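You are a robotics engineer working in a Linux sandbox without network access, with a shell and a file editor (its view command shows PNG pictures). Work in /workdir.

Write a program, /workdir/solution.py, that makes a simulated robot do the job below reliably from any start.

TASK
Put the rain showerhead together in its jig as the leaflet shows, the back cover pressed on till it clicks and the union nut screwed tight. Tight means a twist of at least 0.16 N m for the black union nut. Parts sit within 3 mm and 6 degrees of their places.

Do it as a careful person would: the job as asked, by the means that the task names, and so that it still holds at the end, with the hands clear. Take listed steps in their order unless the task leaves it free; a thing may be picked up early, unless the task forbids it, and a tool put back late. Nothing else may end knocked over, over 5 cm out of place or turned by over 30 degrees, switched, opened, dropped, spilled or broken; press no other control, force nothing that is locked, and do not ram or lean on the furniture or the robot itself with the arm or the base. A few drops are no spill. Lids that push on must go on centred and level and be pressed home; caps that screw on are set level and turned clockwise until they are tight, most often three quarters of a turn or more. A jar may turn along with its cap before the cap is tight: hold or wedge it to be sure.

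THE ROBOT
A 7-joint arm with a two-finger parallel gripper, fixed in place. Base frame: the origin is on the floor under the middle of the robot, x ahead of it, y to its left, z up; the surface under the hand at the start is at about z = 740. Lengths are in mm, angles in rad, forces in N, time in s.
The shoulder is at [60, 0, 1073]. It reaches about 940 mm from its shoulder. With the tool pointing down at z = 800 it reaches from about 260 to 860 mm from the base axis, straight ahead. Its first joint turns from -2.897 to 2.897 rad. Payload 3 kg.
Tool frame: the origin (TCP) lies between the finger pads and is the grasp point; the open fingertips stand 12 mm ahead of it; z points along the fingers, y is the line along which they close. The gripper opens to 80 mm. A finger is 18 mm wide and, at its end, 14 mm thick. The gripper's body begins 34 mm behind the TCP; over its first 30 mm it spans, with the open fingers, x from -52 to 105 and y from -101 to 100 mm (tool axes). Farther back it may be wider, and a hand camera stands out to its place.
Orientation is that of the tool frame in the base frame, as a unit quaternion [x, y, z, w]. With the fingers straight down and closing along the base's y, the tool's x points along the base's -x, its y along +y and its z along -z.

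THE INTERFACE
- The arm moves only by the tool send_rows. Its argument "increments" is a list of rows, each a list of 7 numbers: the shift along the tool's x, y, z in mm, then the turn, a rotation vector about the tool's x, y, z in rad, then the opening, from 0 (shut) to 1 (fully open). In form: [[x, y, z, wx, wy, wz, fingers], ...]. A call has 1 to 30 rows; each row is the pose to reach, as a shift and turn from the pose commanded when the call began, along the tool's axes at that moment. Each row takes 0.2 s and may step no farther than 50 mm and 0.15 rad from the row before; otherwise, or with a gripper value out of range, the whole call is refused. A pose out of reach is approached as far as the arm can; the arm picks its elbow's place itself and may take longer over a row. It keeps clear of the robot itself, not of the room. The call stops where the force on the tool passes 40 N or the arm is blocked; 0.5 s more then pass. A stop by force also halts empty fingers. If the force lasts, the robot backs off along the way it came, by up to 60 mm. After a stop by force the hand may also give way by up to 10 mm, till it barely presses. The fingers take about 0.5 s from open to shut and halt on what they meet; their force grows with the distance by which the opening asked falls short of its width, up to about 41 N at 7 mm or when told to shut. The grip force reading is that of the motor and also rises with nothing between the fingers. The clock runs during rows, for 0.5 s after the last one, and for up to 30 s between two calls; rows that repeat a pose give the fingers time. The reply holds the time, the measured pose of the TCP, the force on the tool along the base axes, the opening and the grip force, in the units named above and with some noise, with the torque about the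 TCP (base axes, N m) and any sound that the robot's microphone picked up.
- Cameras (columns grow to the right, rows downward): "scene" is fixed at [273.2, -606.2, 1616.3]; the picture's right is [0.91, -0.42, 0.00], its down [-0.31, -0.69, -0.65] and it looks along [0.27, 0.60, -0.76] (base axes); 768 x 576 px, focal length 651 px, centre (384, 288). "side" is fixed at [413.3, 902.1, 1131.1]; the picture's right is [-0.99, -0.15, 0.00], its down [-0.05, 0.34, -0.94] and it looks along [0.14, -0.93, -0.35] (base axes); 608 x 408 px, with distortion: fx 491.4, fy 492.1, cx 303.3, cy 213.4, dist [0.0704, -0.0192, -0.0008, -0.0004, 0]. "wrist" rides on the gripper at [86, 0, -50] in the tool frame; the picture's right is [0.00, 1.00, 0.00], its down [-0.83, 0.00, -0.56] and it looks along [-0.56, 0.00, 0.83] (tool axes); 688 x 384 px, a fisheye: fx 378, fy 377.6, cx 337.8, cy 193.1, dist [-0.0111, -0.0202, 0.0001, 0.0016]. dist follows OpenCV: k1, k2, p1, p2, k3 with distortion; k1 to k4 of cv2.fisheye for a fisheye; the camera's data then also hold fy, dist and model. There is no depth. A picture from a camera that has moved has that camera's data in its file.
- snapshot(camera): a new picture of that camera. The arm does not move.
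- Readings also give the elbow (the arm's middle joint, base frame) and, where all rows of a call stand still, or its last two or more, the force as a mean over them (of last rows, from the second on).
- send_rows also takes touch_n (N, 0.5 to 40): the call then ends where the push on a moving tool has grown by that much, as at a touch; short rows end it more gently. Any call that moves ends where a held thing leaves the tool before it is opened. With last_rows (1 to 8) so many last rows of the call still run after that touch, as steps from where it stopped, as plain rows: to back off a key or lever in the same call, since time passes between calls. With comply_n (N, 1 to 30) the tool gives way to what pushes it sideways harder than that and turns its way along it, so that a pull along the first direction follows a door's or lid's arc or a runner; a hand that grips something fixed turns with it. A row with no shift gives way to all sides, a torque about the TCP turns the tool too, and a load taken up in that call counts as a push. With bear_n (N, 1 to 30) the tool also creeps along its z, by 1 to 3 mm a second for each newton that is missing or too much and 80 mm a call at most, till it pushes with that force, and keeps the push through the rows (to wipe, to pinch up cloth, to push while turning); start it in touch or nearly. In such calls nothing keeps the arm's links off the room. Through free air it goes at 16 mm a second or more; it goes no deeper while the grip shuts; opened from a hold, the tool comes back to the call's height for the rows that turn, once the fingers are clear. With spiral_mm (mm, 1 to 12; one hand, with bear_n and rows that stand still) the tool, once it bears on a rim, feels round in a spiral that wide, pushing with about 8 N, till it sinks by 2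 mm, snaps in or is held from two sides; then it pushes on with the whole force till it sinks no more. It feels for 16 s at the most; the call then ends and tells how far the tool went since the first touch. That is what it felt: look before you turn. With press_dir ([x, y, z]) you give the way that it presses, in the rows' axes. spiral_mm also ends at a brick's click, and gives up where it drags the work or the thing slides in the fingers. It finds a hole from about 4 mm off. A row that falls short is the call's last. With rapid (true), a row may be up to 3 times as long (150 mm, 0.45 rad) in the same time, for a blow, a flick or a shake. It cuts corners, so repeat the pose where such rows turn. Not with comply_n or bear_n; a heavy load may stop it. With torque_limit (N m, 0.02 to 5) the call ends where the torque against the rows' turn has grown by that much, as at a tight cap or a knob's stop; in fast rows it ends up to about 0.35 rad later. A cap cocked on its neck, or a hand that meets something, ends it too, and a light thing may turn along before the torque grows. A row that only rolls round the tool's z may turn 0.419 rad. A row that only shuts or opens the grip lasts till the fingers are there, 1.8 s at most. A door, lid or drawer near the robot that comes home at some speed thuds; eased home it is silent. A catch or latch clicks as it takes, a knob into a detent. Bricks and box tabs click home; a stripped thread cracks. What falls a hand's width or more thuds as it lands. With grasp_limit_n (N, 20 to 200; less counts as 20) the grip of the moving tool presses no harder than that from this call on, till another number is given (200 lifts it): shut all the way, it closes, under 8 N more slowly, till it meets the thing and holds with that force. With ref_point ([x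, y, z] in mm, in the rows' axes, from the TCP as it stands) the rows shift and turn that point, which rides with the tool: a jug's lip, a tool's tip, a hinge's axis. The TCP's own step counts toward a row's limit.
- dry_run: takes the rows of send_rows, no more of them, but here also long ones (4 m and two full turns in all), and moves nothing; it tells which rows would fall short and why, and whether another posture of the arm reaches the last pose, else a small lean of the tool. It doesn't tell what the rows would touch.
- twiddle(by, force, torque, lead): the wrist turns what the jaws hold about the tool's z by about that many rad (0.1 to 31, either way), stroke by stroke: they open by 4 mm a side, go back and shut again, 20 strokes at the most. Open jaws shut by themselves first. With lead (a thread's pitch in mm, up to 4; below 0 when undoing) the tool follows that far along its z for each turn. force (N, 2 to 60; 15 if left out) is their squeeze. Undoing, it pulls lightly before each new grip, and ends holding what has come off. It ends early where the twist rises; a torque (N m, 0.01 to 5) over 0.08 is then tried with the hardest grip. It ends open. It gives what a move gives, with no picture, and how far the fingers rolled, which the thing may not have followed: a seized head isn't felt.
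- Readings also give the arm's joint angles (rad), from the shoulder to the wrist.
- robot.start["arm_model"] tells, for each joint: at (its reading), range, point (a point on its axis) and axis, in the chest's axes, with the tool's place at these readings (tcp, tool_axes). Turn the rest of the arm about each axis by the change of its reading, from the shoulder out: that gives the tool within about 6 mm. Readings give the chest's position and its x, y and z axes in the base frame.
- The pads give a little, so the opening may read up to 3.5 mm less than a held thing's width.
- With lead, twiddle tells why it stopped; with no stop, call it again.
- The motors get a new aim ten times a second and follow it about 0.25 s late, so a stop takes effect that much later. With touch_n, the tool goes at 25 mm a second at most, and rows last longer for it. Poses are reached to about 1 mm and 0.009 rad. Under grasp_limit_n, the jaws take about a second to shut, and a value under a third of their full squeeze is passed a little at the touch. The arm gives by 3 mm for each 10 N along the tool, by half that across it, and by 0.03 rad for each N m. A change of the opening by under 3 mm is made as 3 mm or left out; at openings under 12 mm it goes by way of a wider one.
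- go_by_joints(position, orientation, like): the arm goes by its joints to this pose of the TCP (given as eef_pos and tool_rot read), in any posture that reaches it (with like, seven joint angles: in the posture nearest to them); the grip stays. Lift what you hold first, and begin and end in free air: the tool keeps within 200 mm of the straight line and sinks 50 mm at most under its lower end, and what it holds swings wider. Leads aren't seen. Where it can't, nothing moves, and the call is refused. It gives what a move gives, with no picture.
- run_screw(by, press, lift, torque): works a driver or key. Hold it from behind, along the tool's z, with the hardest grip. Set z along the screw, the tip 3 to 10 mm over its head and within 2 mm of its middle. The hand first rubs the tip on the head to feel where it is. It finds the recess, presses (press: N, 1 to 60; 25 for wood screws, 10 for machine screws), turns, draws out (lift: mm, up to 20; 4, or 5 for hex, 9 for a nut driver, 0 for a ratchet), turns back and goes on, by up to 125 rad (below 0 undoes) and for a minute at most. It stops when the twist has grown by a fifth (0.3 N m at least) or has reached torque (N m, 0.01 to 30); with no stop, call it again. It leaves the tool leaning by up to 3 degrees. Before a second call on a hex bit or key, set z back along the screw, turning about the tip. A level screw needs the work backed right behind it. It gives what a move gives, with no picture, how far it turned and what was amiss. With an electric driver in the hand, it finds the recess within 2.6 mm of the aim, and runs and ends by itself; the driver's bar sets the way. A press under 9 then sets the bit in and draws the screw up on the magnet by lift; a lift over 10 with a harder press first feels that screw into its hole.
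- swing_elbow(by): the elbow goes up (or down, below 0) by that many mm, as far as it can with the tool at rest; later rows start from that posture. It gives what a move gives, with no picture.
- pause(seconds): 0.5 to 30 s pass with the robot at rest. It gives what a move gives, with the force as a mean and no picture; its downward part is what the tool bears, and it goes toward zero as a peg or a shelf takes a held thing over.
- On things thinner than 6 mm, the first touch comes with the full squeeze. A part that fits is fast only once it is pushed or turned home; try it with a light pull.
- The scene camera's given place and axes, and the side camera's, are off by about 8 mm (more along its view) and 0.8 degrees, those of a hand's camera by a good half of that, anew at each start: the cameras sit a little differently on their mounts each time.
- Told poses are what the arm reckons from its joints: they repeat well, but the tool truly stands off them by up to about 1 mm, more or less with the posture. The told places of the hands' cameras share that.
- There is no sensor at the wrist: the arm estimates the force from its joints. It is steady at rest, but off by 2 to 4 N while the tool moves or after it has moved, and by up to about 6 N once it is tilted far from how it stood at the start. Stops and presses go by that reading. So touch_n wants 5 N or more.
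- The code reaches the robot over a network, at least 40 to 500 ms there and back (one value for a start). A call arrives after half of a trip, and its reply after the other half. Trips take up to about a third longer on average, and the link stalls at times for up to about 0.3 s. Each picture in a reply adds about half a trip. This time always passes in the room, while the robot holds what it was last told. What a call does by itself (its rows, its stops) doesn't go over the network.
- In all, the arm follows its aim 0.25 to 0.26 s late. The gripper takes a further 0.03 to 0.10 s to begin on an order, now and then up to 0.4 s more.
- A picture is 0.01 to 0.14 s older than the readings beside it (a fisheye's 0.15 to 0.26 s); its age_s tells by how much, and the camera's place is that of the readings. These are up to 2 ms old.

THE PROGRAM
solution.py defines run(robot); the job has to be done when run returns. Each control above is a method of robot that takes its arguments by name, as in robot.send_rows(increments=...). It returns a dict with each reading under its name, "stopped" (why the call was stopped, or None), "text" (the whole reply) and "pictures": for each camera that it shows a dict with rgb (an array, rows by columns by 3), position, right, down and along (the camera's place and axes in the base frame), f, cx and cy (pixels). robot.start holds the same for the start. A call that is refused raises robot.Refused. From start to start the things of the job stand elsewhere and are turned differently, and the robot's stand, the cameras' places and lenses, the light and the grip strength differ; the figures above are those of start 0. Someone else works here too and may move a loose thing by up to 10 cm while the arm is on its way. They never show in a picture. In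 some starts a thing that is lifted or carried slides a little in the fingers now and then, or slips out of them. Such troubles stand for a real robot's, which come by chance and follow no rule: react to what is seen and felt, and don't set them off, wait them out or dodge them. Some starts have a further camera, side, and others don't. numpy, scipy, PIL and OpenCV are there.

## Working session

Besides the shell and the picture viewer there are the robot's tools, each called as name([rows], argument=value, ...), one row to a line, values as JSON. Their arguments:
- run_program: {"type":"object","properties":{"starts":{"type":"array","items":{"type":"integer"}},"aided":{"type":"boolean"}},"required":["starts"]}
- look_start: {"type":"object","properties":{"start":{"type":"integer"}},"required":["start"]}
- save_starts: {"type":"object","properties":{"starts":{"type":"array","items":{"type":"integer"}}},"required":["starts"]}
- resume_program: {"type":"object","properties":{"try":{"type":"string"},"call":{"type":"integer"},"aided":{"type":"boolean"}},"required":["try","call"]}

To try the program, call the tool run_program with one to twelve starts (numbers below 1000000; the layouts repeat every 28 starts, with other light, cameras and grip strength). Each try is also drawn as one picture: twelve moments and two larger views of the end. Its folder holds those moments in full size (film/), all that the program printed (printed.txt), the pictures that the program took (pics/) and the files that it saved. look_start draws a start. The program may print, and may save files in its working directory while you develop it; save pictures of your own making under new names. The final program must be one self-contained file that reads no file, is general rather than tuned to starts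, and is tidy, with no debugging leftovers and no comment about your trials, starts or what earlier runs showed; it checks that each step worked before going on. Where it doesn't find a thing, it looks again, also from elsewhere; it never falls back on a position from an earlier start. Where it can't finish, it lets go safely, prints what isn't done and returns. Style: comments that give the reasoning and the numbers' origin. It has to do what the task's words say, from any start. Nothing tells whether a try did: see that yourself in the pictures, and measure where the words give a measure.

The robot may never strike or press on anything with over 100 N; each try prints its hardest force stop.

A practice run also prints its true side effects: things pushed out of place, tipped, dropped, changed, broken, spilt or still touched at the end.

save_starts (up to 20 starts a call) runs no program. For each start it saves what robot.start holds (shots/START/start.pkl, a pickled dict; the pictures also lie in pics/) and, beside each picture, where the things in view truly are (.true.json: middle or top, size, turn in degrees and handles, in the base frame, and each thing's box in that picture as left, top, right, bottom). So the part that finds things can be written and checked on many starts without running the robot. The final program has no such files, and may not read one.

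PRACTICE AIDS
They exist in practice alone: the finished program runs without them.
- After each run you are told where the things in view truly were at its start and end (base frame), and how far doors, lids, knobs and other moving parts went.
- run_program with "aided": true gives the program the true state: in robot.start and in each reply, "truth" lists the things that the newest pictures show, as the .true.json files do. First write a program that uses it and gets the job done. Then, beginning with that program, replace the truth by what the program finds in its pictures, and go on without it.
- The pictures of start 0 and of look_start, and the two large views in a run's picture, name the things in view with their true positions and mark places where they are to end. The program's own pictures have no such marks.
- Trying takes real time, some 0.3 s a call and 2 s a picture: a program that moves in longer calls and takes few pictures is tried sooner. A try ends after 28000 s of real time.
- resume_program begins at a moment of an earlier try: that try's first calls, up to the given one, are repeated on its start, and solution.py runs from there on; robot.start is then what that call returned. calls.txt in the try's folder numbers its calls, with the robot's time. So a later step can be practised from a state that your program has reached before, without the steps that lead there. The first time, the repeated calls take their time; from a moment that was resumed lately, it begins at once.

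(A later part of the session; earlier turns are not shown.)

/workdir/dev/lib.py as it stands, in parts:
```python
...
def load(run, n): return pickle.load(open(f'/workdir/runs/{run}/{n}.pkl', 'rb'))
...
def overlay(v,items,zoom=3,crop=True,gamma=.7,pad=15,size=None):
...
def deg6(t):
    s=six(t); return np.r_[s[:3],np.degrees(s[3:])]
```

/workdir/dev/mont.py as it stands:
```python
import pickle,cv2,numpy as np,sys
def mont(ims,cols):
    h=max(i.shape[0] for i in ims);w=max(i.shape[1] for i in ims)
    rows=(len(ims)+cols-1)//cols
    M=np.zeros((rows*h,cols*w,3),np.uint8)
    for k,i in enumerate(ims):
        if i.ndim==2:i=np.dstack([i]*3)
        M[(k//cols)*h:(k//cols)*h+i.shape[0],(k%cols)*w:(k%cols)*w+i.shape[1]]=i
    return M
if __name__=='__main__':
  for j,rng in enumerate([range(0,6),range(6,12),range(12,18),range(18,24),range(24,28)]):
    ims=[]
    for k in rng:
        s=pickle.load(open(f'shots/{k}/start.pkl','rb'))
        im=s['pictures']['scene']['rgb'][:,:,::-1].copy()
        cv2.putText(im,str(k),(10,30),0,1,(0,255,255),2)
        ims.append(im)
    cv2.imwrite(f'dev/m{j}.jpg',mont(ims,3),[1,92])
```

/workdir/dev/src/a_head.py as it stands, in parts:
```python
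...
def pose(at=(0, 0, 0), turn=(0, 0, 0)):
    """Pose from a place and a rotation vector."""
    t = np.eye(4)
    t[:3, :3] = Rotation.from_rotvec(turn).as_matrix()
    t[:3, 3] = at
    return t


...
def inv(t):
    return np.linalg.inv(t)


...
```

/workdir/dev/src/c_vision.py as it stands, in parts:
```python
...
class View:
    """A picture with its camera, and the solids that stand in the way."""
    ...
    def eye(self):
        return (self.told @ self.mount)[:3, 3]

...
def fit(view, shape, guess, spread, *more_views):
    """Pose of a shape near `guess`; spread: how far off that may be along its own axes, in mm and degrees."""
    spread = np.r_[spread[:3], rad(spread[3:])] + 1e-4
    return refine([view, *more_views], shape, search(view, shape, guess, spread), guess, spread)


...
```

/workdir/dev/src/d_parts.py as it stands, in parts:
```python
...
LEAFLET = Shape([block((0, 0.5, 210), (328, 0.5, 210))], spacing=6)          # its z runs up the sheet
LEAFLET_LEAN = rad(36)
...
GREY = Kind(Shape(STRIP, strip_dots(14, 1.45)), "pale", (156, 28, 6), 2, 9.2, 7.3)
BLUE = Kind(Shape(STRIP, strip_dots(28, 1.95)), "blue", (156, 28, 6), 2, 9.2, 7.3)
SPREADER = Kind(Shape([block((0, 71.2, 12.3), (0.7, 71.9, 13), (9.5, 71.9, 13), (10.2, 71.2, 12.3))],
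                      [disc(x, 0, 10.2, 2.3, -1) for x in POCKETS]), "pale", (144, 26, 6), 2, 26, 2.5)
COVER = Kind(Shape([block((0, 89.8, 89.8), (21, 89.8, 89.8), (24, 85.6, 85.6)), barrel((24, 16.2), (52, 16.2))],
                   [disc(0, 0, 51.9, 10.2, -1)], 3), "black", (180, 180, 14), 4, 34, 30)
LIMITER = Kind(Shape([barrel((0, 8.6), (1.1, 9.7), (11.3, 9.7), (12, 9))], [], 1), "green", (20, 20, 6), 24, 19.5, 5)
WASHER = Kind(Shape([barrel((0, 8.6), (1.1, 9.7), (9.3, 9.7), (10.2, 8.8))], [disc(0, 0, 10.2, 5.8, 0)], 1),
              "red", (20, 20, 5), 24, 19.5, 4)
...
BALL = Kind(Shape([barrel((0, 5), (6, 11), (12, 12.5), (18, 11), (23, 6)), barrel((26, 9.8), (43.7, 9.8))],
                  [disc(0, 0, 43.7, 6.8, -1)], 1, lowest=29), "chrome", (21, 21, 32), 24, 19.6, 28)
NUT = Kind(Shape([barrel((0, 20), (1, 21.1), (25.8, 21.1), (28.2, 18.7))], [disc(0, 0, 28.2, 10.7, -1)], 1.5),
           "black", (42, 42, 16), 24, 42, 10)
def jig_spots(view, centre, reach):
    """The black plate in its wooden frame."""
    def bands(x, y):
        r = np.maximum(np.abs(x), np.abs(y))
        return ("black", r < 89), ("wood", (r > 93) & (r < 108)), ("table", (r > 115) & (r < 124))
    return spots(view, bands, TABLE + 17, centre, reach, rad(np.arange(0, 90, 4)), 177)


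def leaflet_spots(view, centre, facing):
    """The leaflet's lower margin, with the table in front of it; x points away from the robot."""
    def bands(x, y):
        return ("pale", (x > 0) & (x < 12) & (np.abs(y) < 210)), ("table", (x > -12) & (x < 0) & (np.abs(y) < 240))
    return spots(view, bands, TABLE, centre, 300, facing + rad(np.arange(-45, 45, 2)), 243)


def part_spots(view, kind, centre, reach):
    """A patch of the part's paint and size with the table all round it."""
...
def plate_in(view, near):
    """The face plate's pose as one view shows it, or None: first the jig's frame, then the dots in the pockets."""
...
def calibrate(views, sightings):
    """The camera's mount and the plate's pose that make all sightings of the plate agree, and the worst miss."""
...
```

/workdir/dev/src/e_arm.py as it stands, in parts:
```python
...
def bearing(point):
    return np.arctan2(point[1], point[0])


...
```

```bash
cd /workdir; cat >> dev/lib.py <<'E'
def readlog(run):
    L=[];f=open(f'/workdir/runs/{run}/log.pkl','rb')
    try:
        while 1: L.append(pickle.load(f))
    except EOFError: pass
    files={}
    for p in sorted(glob.glob(f'/workdir/runs/{run}/pics/*.png')):
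        n,c=os.path.basename(p)[:-4].split('_'); files[int(n),c]=p
    for i,(name,kw,r) in enumerate(L):
        for c,p in (r.get('pictures') or {}).items(): p['file']=files.get((i,c))
    return L
def pic(p):
    q=dict(p); q['rgb']=cv2.imread(p['file'])[:,:,::-1].copy(); return q
def views(run,mount=np.eye(4),L=None):
    out=[];L=L or readlog(run)
    for i,(name,kw,r) in enumerate(L):
        if 'grip_width' in r: w=r['grip_width']
        if name=='snapshot' and 'wrist' in r['pictures']:
            v=View(pic(r['pictures']['wrist']),mount,w); v.truth=r.get('truth',[]); v.name=f'{run} {i}'; v.call=i; out.append(v)
    return out
E
ls runs/012_start2/pics | head -12; cat > dev/t6.py <<'E'
exec(open('/workdir/dev/lib.py').read())
import time
KN={'cover':COVER,'grey':GREY,'blue':BLUE,'white':SPREADER,'nut':NUT,'green':LIMITER,'red':WASHER,'ball':BALL}
def calib(run):
    f=f'/workdir/runs/{run}/cal.pkl'
    if not os.path.exists(f):
        L=readlog(run);V=views(run,L=L)[:6]; c=jig_spots(View(pic(L[0][2]['pictures']['scene'])),(250,0),700)[0][1][:3,3]
        S=[plate_in(v,c) for v in V]; pickle.dump((calibrate(V,S),S),open(f,'wb'))
    return pickle.load(open(f,'rb'))[0]
if __name__=='__main__':
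  ims=[]
  for run in sorted(glob.glob('runs/012_*')):
    run=run[5:]; m,plate,e=calib(run); V=views(run,m)[6:]
    T={tuple(t['centre']):t for v in V for t in v.truth}.values()
    print(run)
    for n,k in KN.items():
        t0=time.time(); C=[]
        for i,v in enumerate(V):
            for s,w in part_spots(v,k,v.eye[:2]*(1+120/np.hypot(*v.eye[:2])),380)[:4]:
                w2,sup=fit(v,k.shape,w,(3,3,.5,0,0,2*(k.ways<24)))
                t=min(T,key=lambda t:np.hypot(*(w2[:2,3]-t['centre'][:2]))); d=np.hypot(*(w2[:2,3]-t['centre'][:2]))
                C.append((n in t['name'] and d<15,round(s*100),round(sup*100),round(d,1),t['name'].split()[0] if d<60 else '?'))
        print('  ',n,'good',' '.join(f'{c[1]}/{c[2]}/{c[3]}' for c in C if c[0]),'| BAD',' '.join(f'{c[1]}/{c[2]}{c[4][:4]}' for c in sorted(C,key=lambda c:-c[1]*c[2]) if not c[0] and c[1]*c[2]>1800))
    F=[(s,i,w) for i,v in enumerate(V) for s,w in leaflet_spots(v,plate[:2,3]*1.3,bearing(plate[:2,3]))[:1]]
    print('   leaflet',[(round(float(s),2),i) for s,i,w in F]); s,i,w=max(F,key=lambda f:f[0])
    w2,sup=fit(V[i],LEAFLET,w@pose(turn=(0,LEAFLET_LEAN,0)),(4,10,4,0,2,1)); print('   ',deg6(w),deg6(inv(w)@w2),round(sup,2))
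    ims.append(overlay(V[i],[(LEAFLET,w2)],1,False))
  cv2.imwrite('dev/a.png',mont(ims,2))
E
time python dev/t6.py | cut -c1-190 > dev/out.txt; head -44 dev/out.txt
```

```text
000_scene.json
000_scene.png
000_side.json
000_side.png
000_wrist.json
000_wrist.png
003_wrist.json
003_wrist.png
005_wrist.json
005_wrist.png
009_wrist.json
009_wrist.png[ WARN:0@0.520] global loadsave.cpp:275 findDecoder imread_(''): can't open/read file: check file path/integrity
Traceback (most recent call last):
  File "/workdir/dev/t6.py", line 13, in <module>
    run=run[5:]; m,plate,e=calib(run); V=views(run,m)[6:]
                           ~~~~~^^^^^
  File "/workdir/dev/t6.py", line 7, in calib
    L=readlog(run);V=views(run,L=L)[:6]; c=jig_spots(View(pic(L[0][2]['pictures']['scene'])),(250,0),700)[0][1][:3,3]
                     ~~~~~^^^^^^^^^
  File "<string>", line 45, in views
  File "<string>", line 39, in pic
TypeError: 'NoneType' object is not subscriptable

real	0m0.829s
user	0m0.882s
sys	0m0.094s
```

View /workdir/dev/a.png

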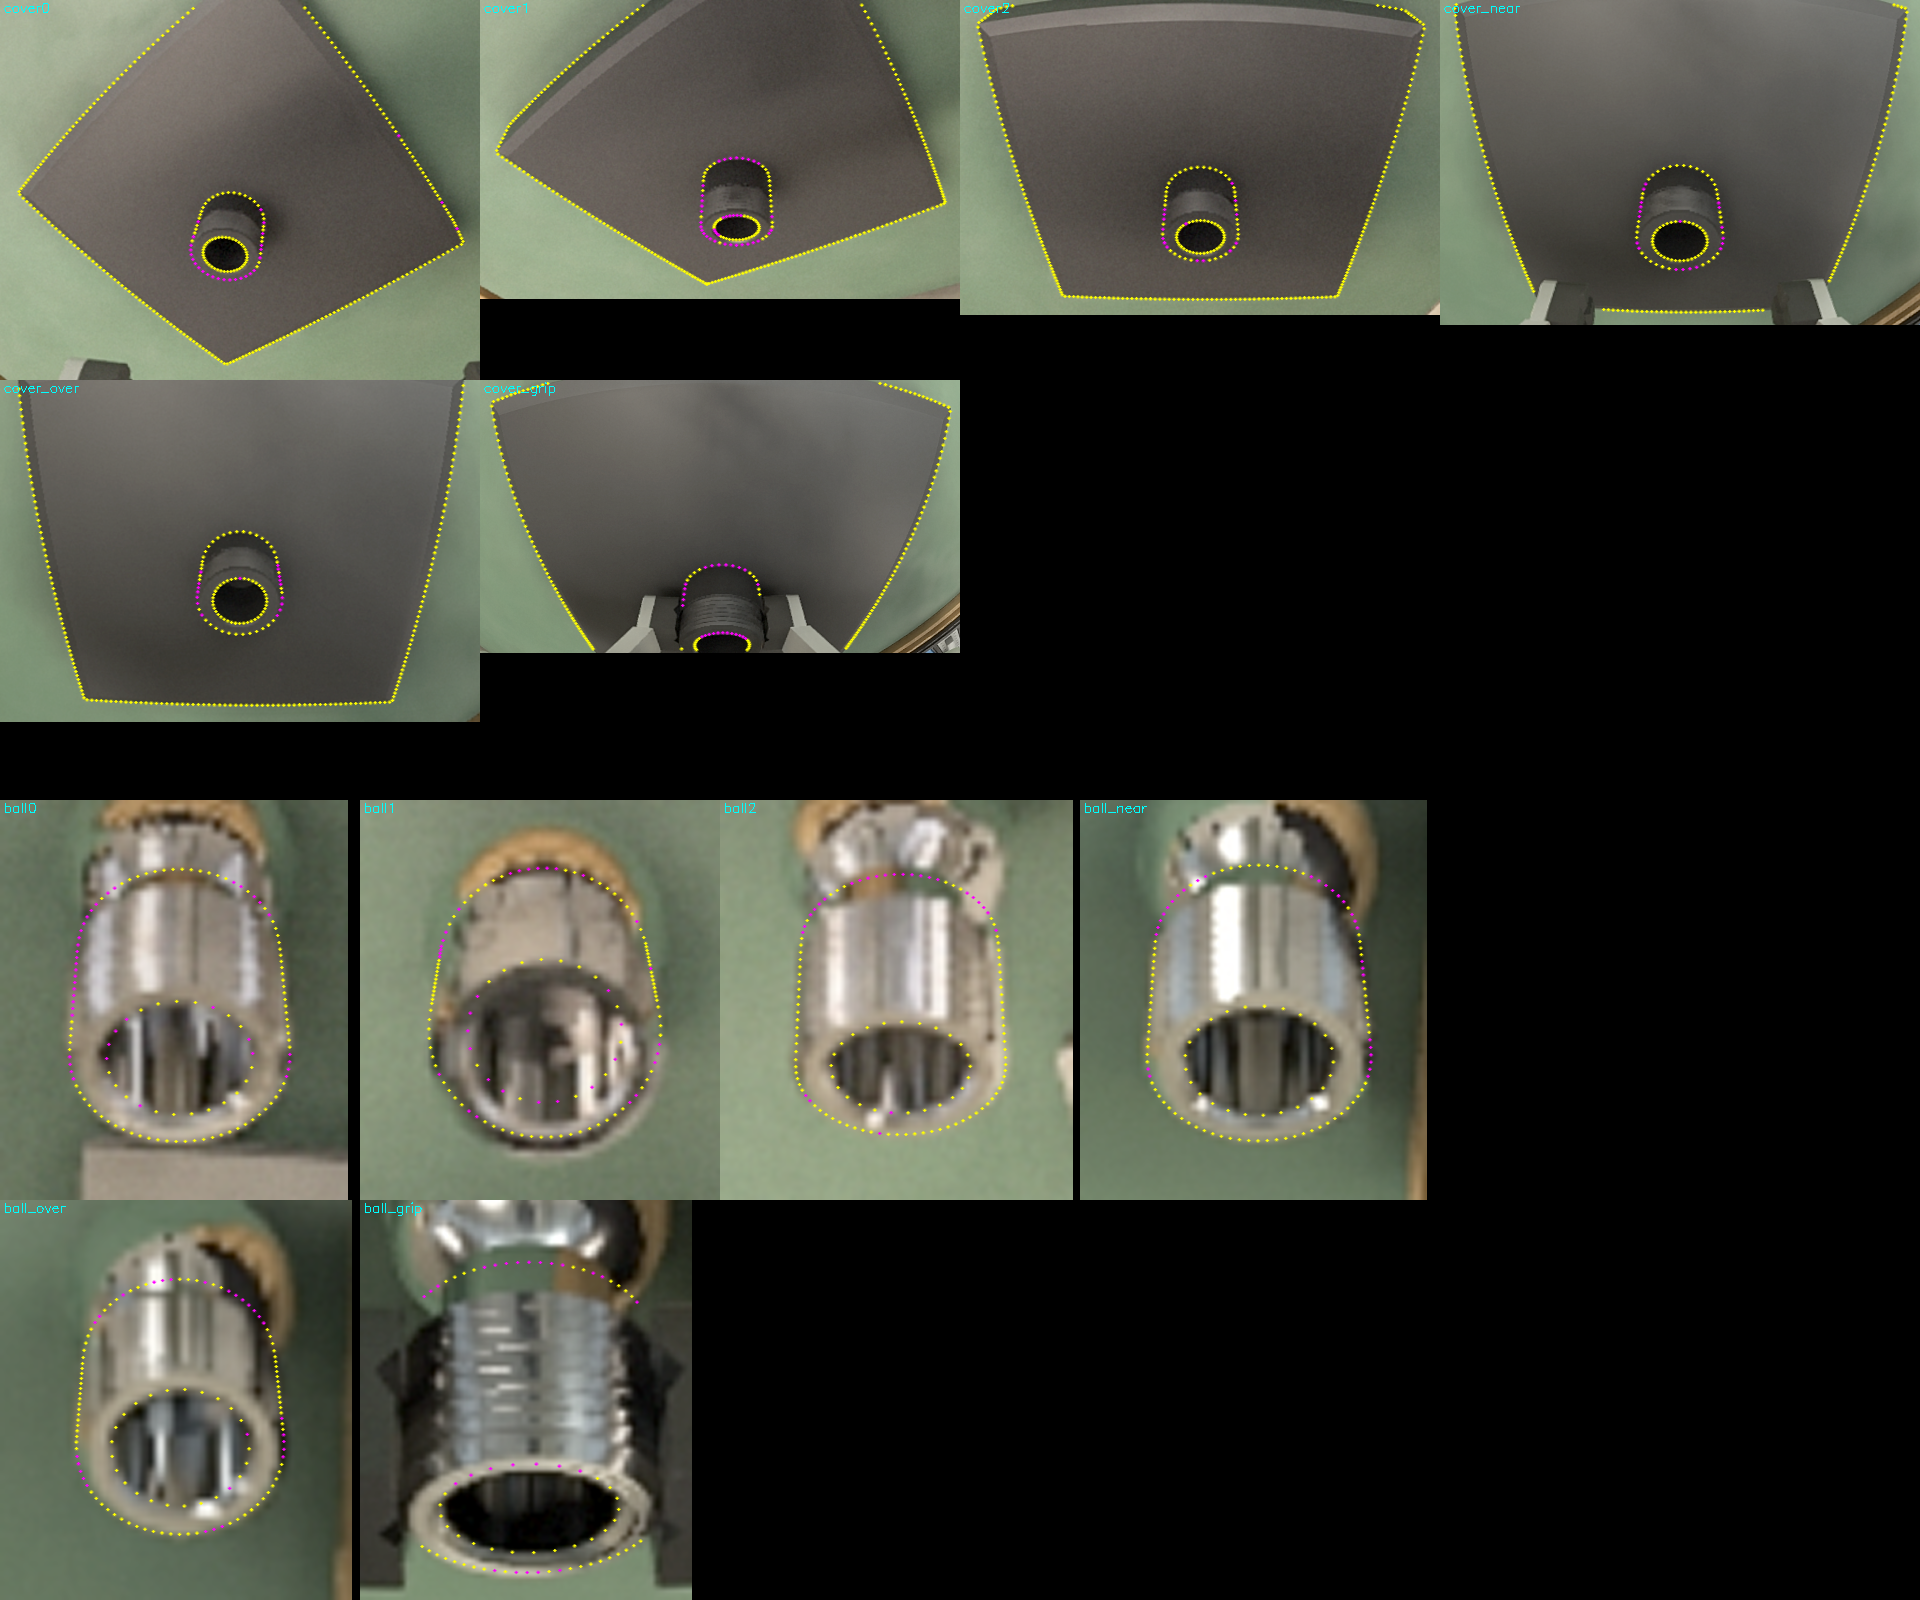

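```bash
cd /workdir; python - <<'E'
s=open('dev/lib.py').read()
a=s.index('    files={}'); b=s.index('    return L\n')
s=s[:a]+'''    files={c:sorted(glob.glob(f'/workdir/runs/{run}/pics/*_{c}.png'),key=lambda p:int(os.path.basename(p).split('_')[0])) for c in('scene','side','wrist')}
    for i,(name,kw,r) in enumerate(L):
        for c,p in (r.get('pictures') or {}).items(): p['file']=files[c].pop(0) if files[c] else None
'''+s[b:]
open('dev/lib.py','w').write(s)
E
ls runs/012_start2/pics | grep -c wrist.png; head -5 runs/012_start2/calls.txt; time python dev/t6.py | cut -c1-190 > dev/out.txt; head -44 dev/out.txt
```

```text
13
1 6.3 s send_rows
2 6.7 s snapshot
3 10.8 s send_rows
4 11.4 s snapshot
5 16.9 s send_rows
Still running in the background as job /tmp/bash_jobs.1000/4b4d8fadf36a (pid 2525).
```

```bash
cd /workdir; cat /tmp/bash_jobs.1000/4b4d8fadf36a/rc 2>/dev/null; cat /tmp/bash_jobs.1000/4b4d8fadf36a/stderr | tail -5; ps aux | grep t6.py | head -3; wc -l dev/out.txt; head -44 dev/out.txt; ls runs/012_*/cal.pkl
```

```text
0

real	10m22.414s
user	11m34.888s
sys	0m6.480s
agent     2558  0.0  0.0   4320  2640 ?        S    20:32   0:00 grep t6.py
88 dev/out.txt
012_start16
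   cover good 98/96/0.5 97/96/0.9 | BAD 51/70show 45/76show 47/72show 41/72show 35/83show 47/61show 38/73show 39/67show 40/62show 44/49show
   grey good 99/81/1.3 99/89/0.8 98/83/1.4 98/64/0.6 97/73/1.5 99/55/3.8 97/46/5.2 | BAD 87/66whit 94/39whit 93/37whit 65/42? 65/41? 65/33?
   blue good 64/72/0.1 64/73/2.1 99/90/0.1 55/74/13.2 100/91/0.6 55/89/1.1 | BAD 
   white good 98/82/1.2 98/87/0.5 92/99/3.0 | BAD 98/84grey 99/81grey 99/80grey 99/79grey 99/70grey 98/61grey 99/59grey 59/50? 65/42? 55/45? 55/42? 55/42? 55/40? 51/37?
   nut good 82/100/3.9 91/97/3.2 99/100/1.2 | BAD 
   green good 100/99/3.8 100/95/2.3 95/100/0.5 | BAD 
   red good 79/80/0.4 91/91/1.8 | BAD 
   ball good 92/76/3.6 | BAD 87/56? 79/60grey 87/54? 79/57grey 79/56? 76/57? 78/55grey 79/54? 77/54grey 77/53grey 78/52? 80/50? 72/54whit 78/49? 79/48? 52/70blac 77/43? 59/55blac 58/43? 45/5
   leaflet [(0.9, 0), (0.9, 1), (0.49, 2), (0.2, 3), (0.21, 4), (0.47, 5)]
    [830.35   7.91 740.     0.     0.     0.39] [-2.49  0.93  2.47  0.08 29.86  0.24] 1.0
012_start19
   cover good 99/94/2.0 99/95/3.0 | BAD 56/76show 54/74show 51/73show 47/79show
   grey good 99/75/3.9 99/88/1.4 99/86/1.9 99/87/2.2 | BAD 92/36whit 95/29whit 54/50? 49/44?
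   blue good 98/87/4.4 69/92/4.5 99/88/0.1 97/87/0.9 100/78/2.2 99/90/3.1 99/75/3.9 99/90/4.5 | BAD 
   white good 98/70/5.2 98/86/1.2 | BAD 99/78grey 100/76grey 100/72grey 100/61grey 55/53? 49/49? 44/50? 50/43? 55/38? 58/36? 55/37?
   nut good 82/100/3.7 82/100/2.9 94/100/2.6 100/100/1.9 | BAD 
   green good 100/97/3.9 100/96/1.8 | BAD 
   red good 81/97/2.6 97/88/2.4 64/94/2.7 | BAD 
   ball good  | BAD 76/62? 63/71chro 78/56? 79/54grey 79/51? 78/51? 79/50grey 77/51? 59/65blac 78/48? 78/44? 77/44? 78/41whit 58/55grey 77/41blue 60/49? 56/52blac 58/48grey 78/35blue 60/45? 
   leaflet [(0.85, 0), (0.86, 1), (0.43, 2), (0.37, 3), (0.27, 4), (0.43, 5)]
    [559.36 689.28 740.     0.     0.    42.45] [ 0.69 12.58  1.01 -0.45 35.95 -1.37] 1.0
012_start2
   cover good 91/94/1.4 83/88/2.6 | BAD 54/76show 52/74show 43/81show 50/69show 46/74show 44/77show 43/63show 33/72show 44/46show 37/50show
   grey good 92/46/4.8 92/49/5.0 99/87/1.7 98/83/3.1 | BAD 97/41whit 95/37whit 56/46grey 54/40? 49/41?
   blue good 98/87/2.9 99/83/2.0 99/78/2.1 74/80/2.8 99/84/3.1 56/76/3.8 | BAD 56/40blue 41/45blue
   white good 98/100/1.7 100/97/2.4 | BAD 100/77grey 98/77grey 94/51grey 95/44grey 60/56grey 54/51? 55/43? 59/39? 50/45? 54/41?
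   nut good 100/100/1.4 95/100/2.7 | BAD 
   green good 100/98/2.4 99/95/4.0 | BAD 
   red good 79/84/2.0 85/77/3.6 | BAD 
   ball good 89/58/1.7 84/77/1.0 91/56/3.3 92/77/0.7 | BAD 77/54grey 78/53grey 78/51? 76/52? 73/53? 77/48grey 78/47? 76/48grey 79/43whit 76/44? 78/42? 75/41? 55/55blac 79/36whit 79/34? 59/43
   leaflet [(0.88, 0), (0.89, 1), (0.52, 2), (0.34, 3), (0.18, 4), (0.44, 5)]
    [837.77  29.96 740.     0.     0.     6.64] [-1.29 -0.85  2.98 -0.57 35.03 -1.74] 0.98
012_start21
   cover good 92/94/1.7 81/100/2.0 | BAD 58/75show 55/75show 52/71show 48/75show 44/78show 45/76show 44/77show 46/73show 44/76show 43/68show 43/48show 43/46show 33/59show
   grey good 100/94/2.0 99/85/2.4 100/91/0.8 100/89/1.1 | BAD 94/42whit 68/58grey 95/37whit 98/31whit 54/48? 49/39? 50/38? 64/29?
   blue good 98/72/1.1 92/92/1.6 98/98/1.7 94/62/2.0 100/73/0.6 100/68/1.6 84/81/1.8 | BAD 
   white good 98/100/1.2 99/73/0.5 100/66/1.4 | BAD 100/83grey 99/82grey 100/79grey 74/73grey 99/52grey 67/57? 54/54? 56/51? 54/47? 50/46? 52/43? 53/41? 54/40? 52/41? 50/42? 52/38? 48/41grey
   nut good 100/100/1.6 67/100/1.8 91/100/1.9 96/100/1.5 | BAD 35/67?
   green good 100/98/1.8 100/98/1.5 100/95/1.1 | BAD 
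   red good 83/89/0.7 83/88/1.6 83/88/1.6 61/99/1.0 | BAD 
   ball good 99/72/3.3 94/78/3.3 | BAD 78/60? 78/55grey 78/54grey 78/54grey 78/46? 78/46? 77/46whit 76/46? 60/58blac 78/44? 60/57blac 77/44grey 76/44? 79/39whit 77/40? 57/52grey 58/49? 51/52
   leaflet [(0.9, 0), (0.93, 1), (0.44, 2), (0.27, 4), (0.5, 5)]
    [829.57 -48.76 740.     0.     0.     2.78] [ 0.54 -5.22  0.6  -0.2  35.9  -0.62] 0.86
runs/012_start16/cal.pkl
runs/012_start19/cal.pkl
runs/012_start2/cal.pkl
runs/012_start21/cal.pkl
runs/012_start23/cal.pkl
runs/012_start25/cal.pkl
runs/012_start26/cal.pkl
runs/012_start6/cal.pkl
```

```bash
cd /workdir; grep -A1 -E "leaflet" dev/out.txt | grep -v -E "leaflet|--"; grep -E "ball good" dev/out.txt | cut -c1-110 | tail -4; python - <<'E'
import cv2
im=cv2.imread('/workdir/dev/a.png'); print(im.shape); cv2.imwrite('/workdir/dev/b.png',im[:768])
E
```

```text
    [830.35   7.91 740.     0.     0.     0.39] [-2.49  0.93  2.47  0.08 29.86  0.24] 1.0
    [559.36 689.28 740.     0.     0.    42.45] [ 0.69 12.58  1.01 -0.45 35.95 -1.37] 1.0
    [837.77  29.96 740.     0.     0.     6.64] [-1.29 -0.85  2.98 -0.57 35.03 -1.74] 0.98
    [829.57 -48.76 740.     0.     0.     2.78] [ 0.54 -5.22  0.6  -0.2  35.9  -0.62] 0.86
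    [587.92 597.84 740.     0.     0.    54.27] [ 0.68 -1.02  0.54  0.49 35.    1.52] 0.99
    [ 592.23 -608.09  740.      0.      0.    -46.27] [-4.34  4.95  7.56 -0.49 30.51 -1.51] 1.0
    [870.01  72.22 740.     0.     0.    -0.07] [-4.29 -8.27  5.9   0.18 34.19  0.56] 1.0
    [864.02 196.9  740.     0.     0.     0.29] [-0.06  1.34  0.11 -0.18 35.17 -0.57] 0.97
   ball good 94/75/2.2 71/52/4.0 70/66/7.9 98/57/5.2 | BAD 78/56grey 77/56grey 79/54whit 78/54? 75/52whit 54/7
   ball good 62/72/7.1 87/74/1.8 | BAD 79/60whit 78/56grey 76/54grey 77/53? 78/51? 78/50? 77/48grey 77/47grey 
   ball good 84/74/4.5 91/66/1.1 64/89/1.3 | BAD 85/65? 79/62grey 79/60? 79/56grey 78/54? 79/53? 79/51? 79/50g
   ball good 85/63/1.6 96/68/3.7 98/69/1.4 | BAD 75/59? 79/53? 76/55? 78/52grey 77/52? 76/51whit 70/53? 65/57g
(1536, 1376, 3)
```

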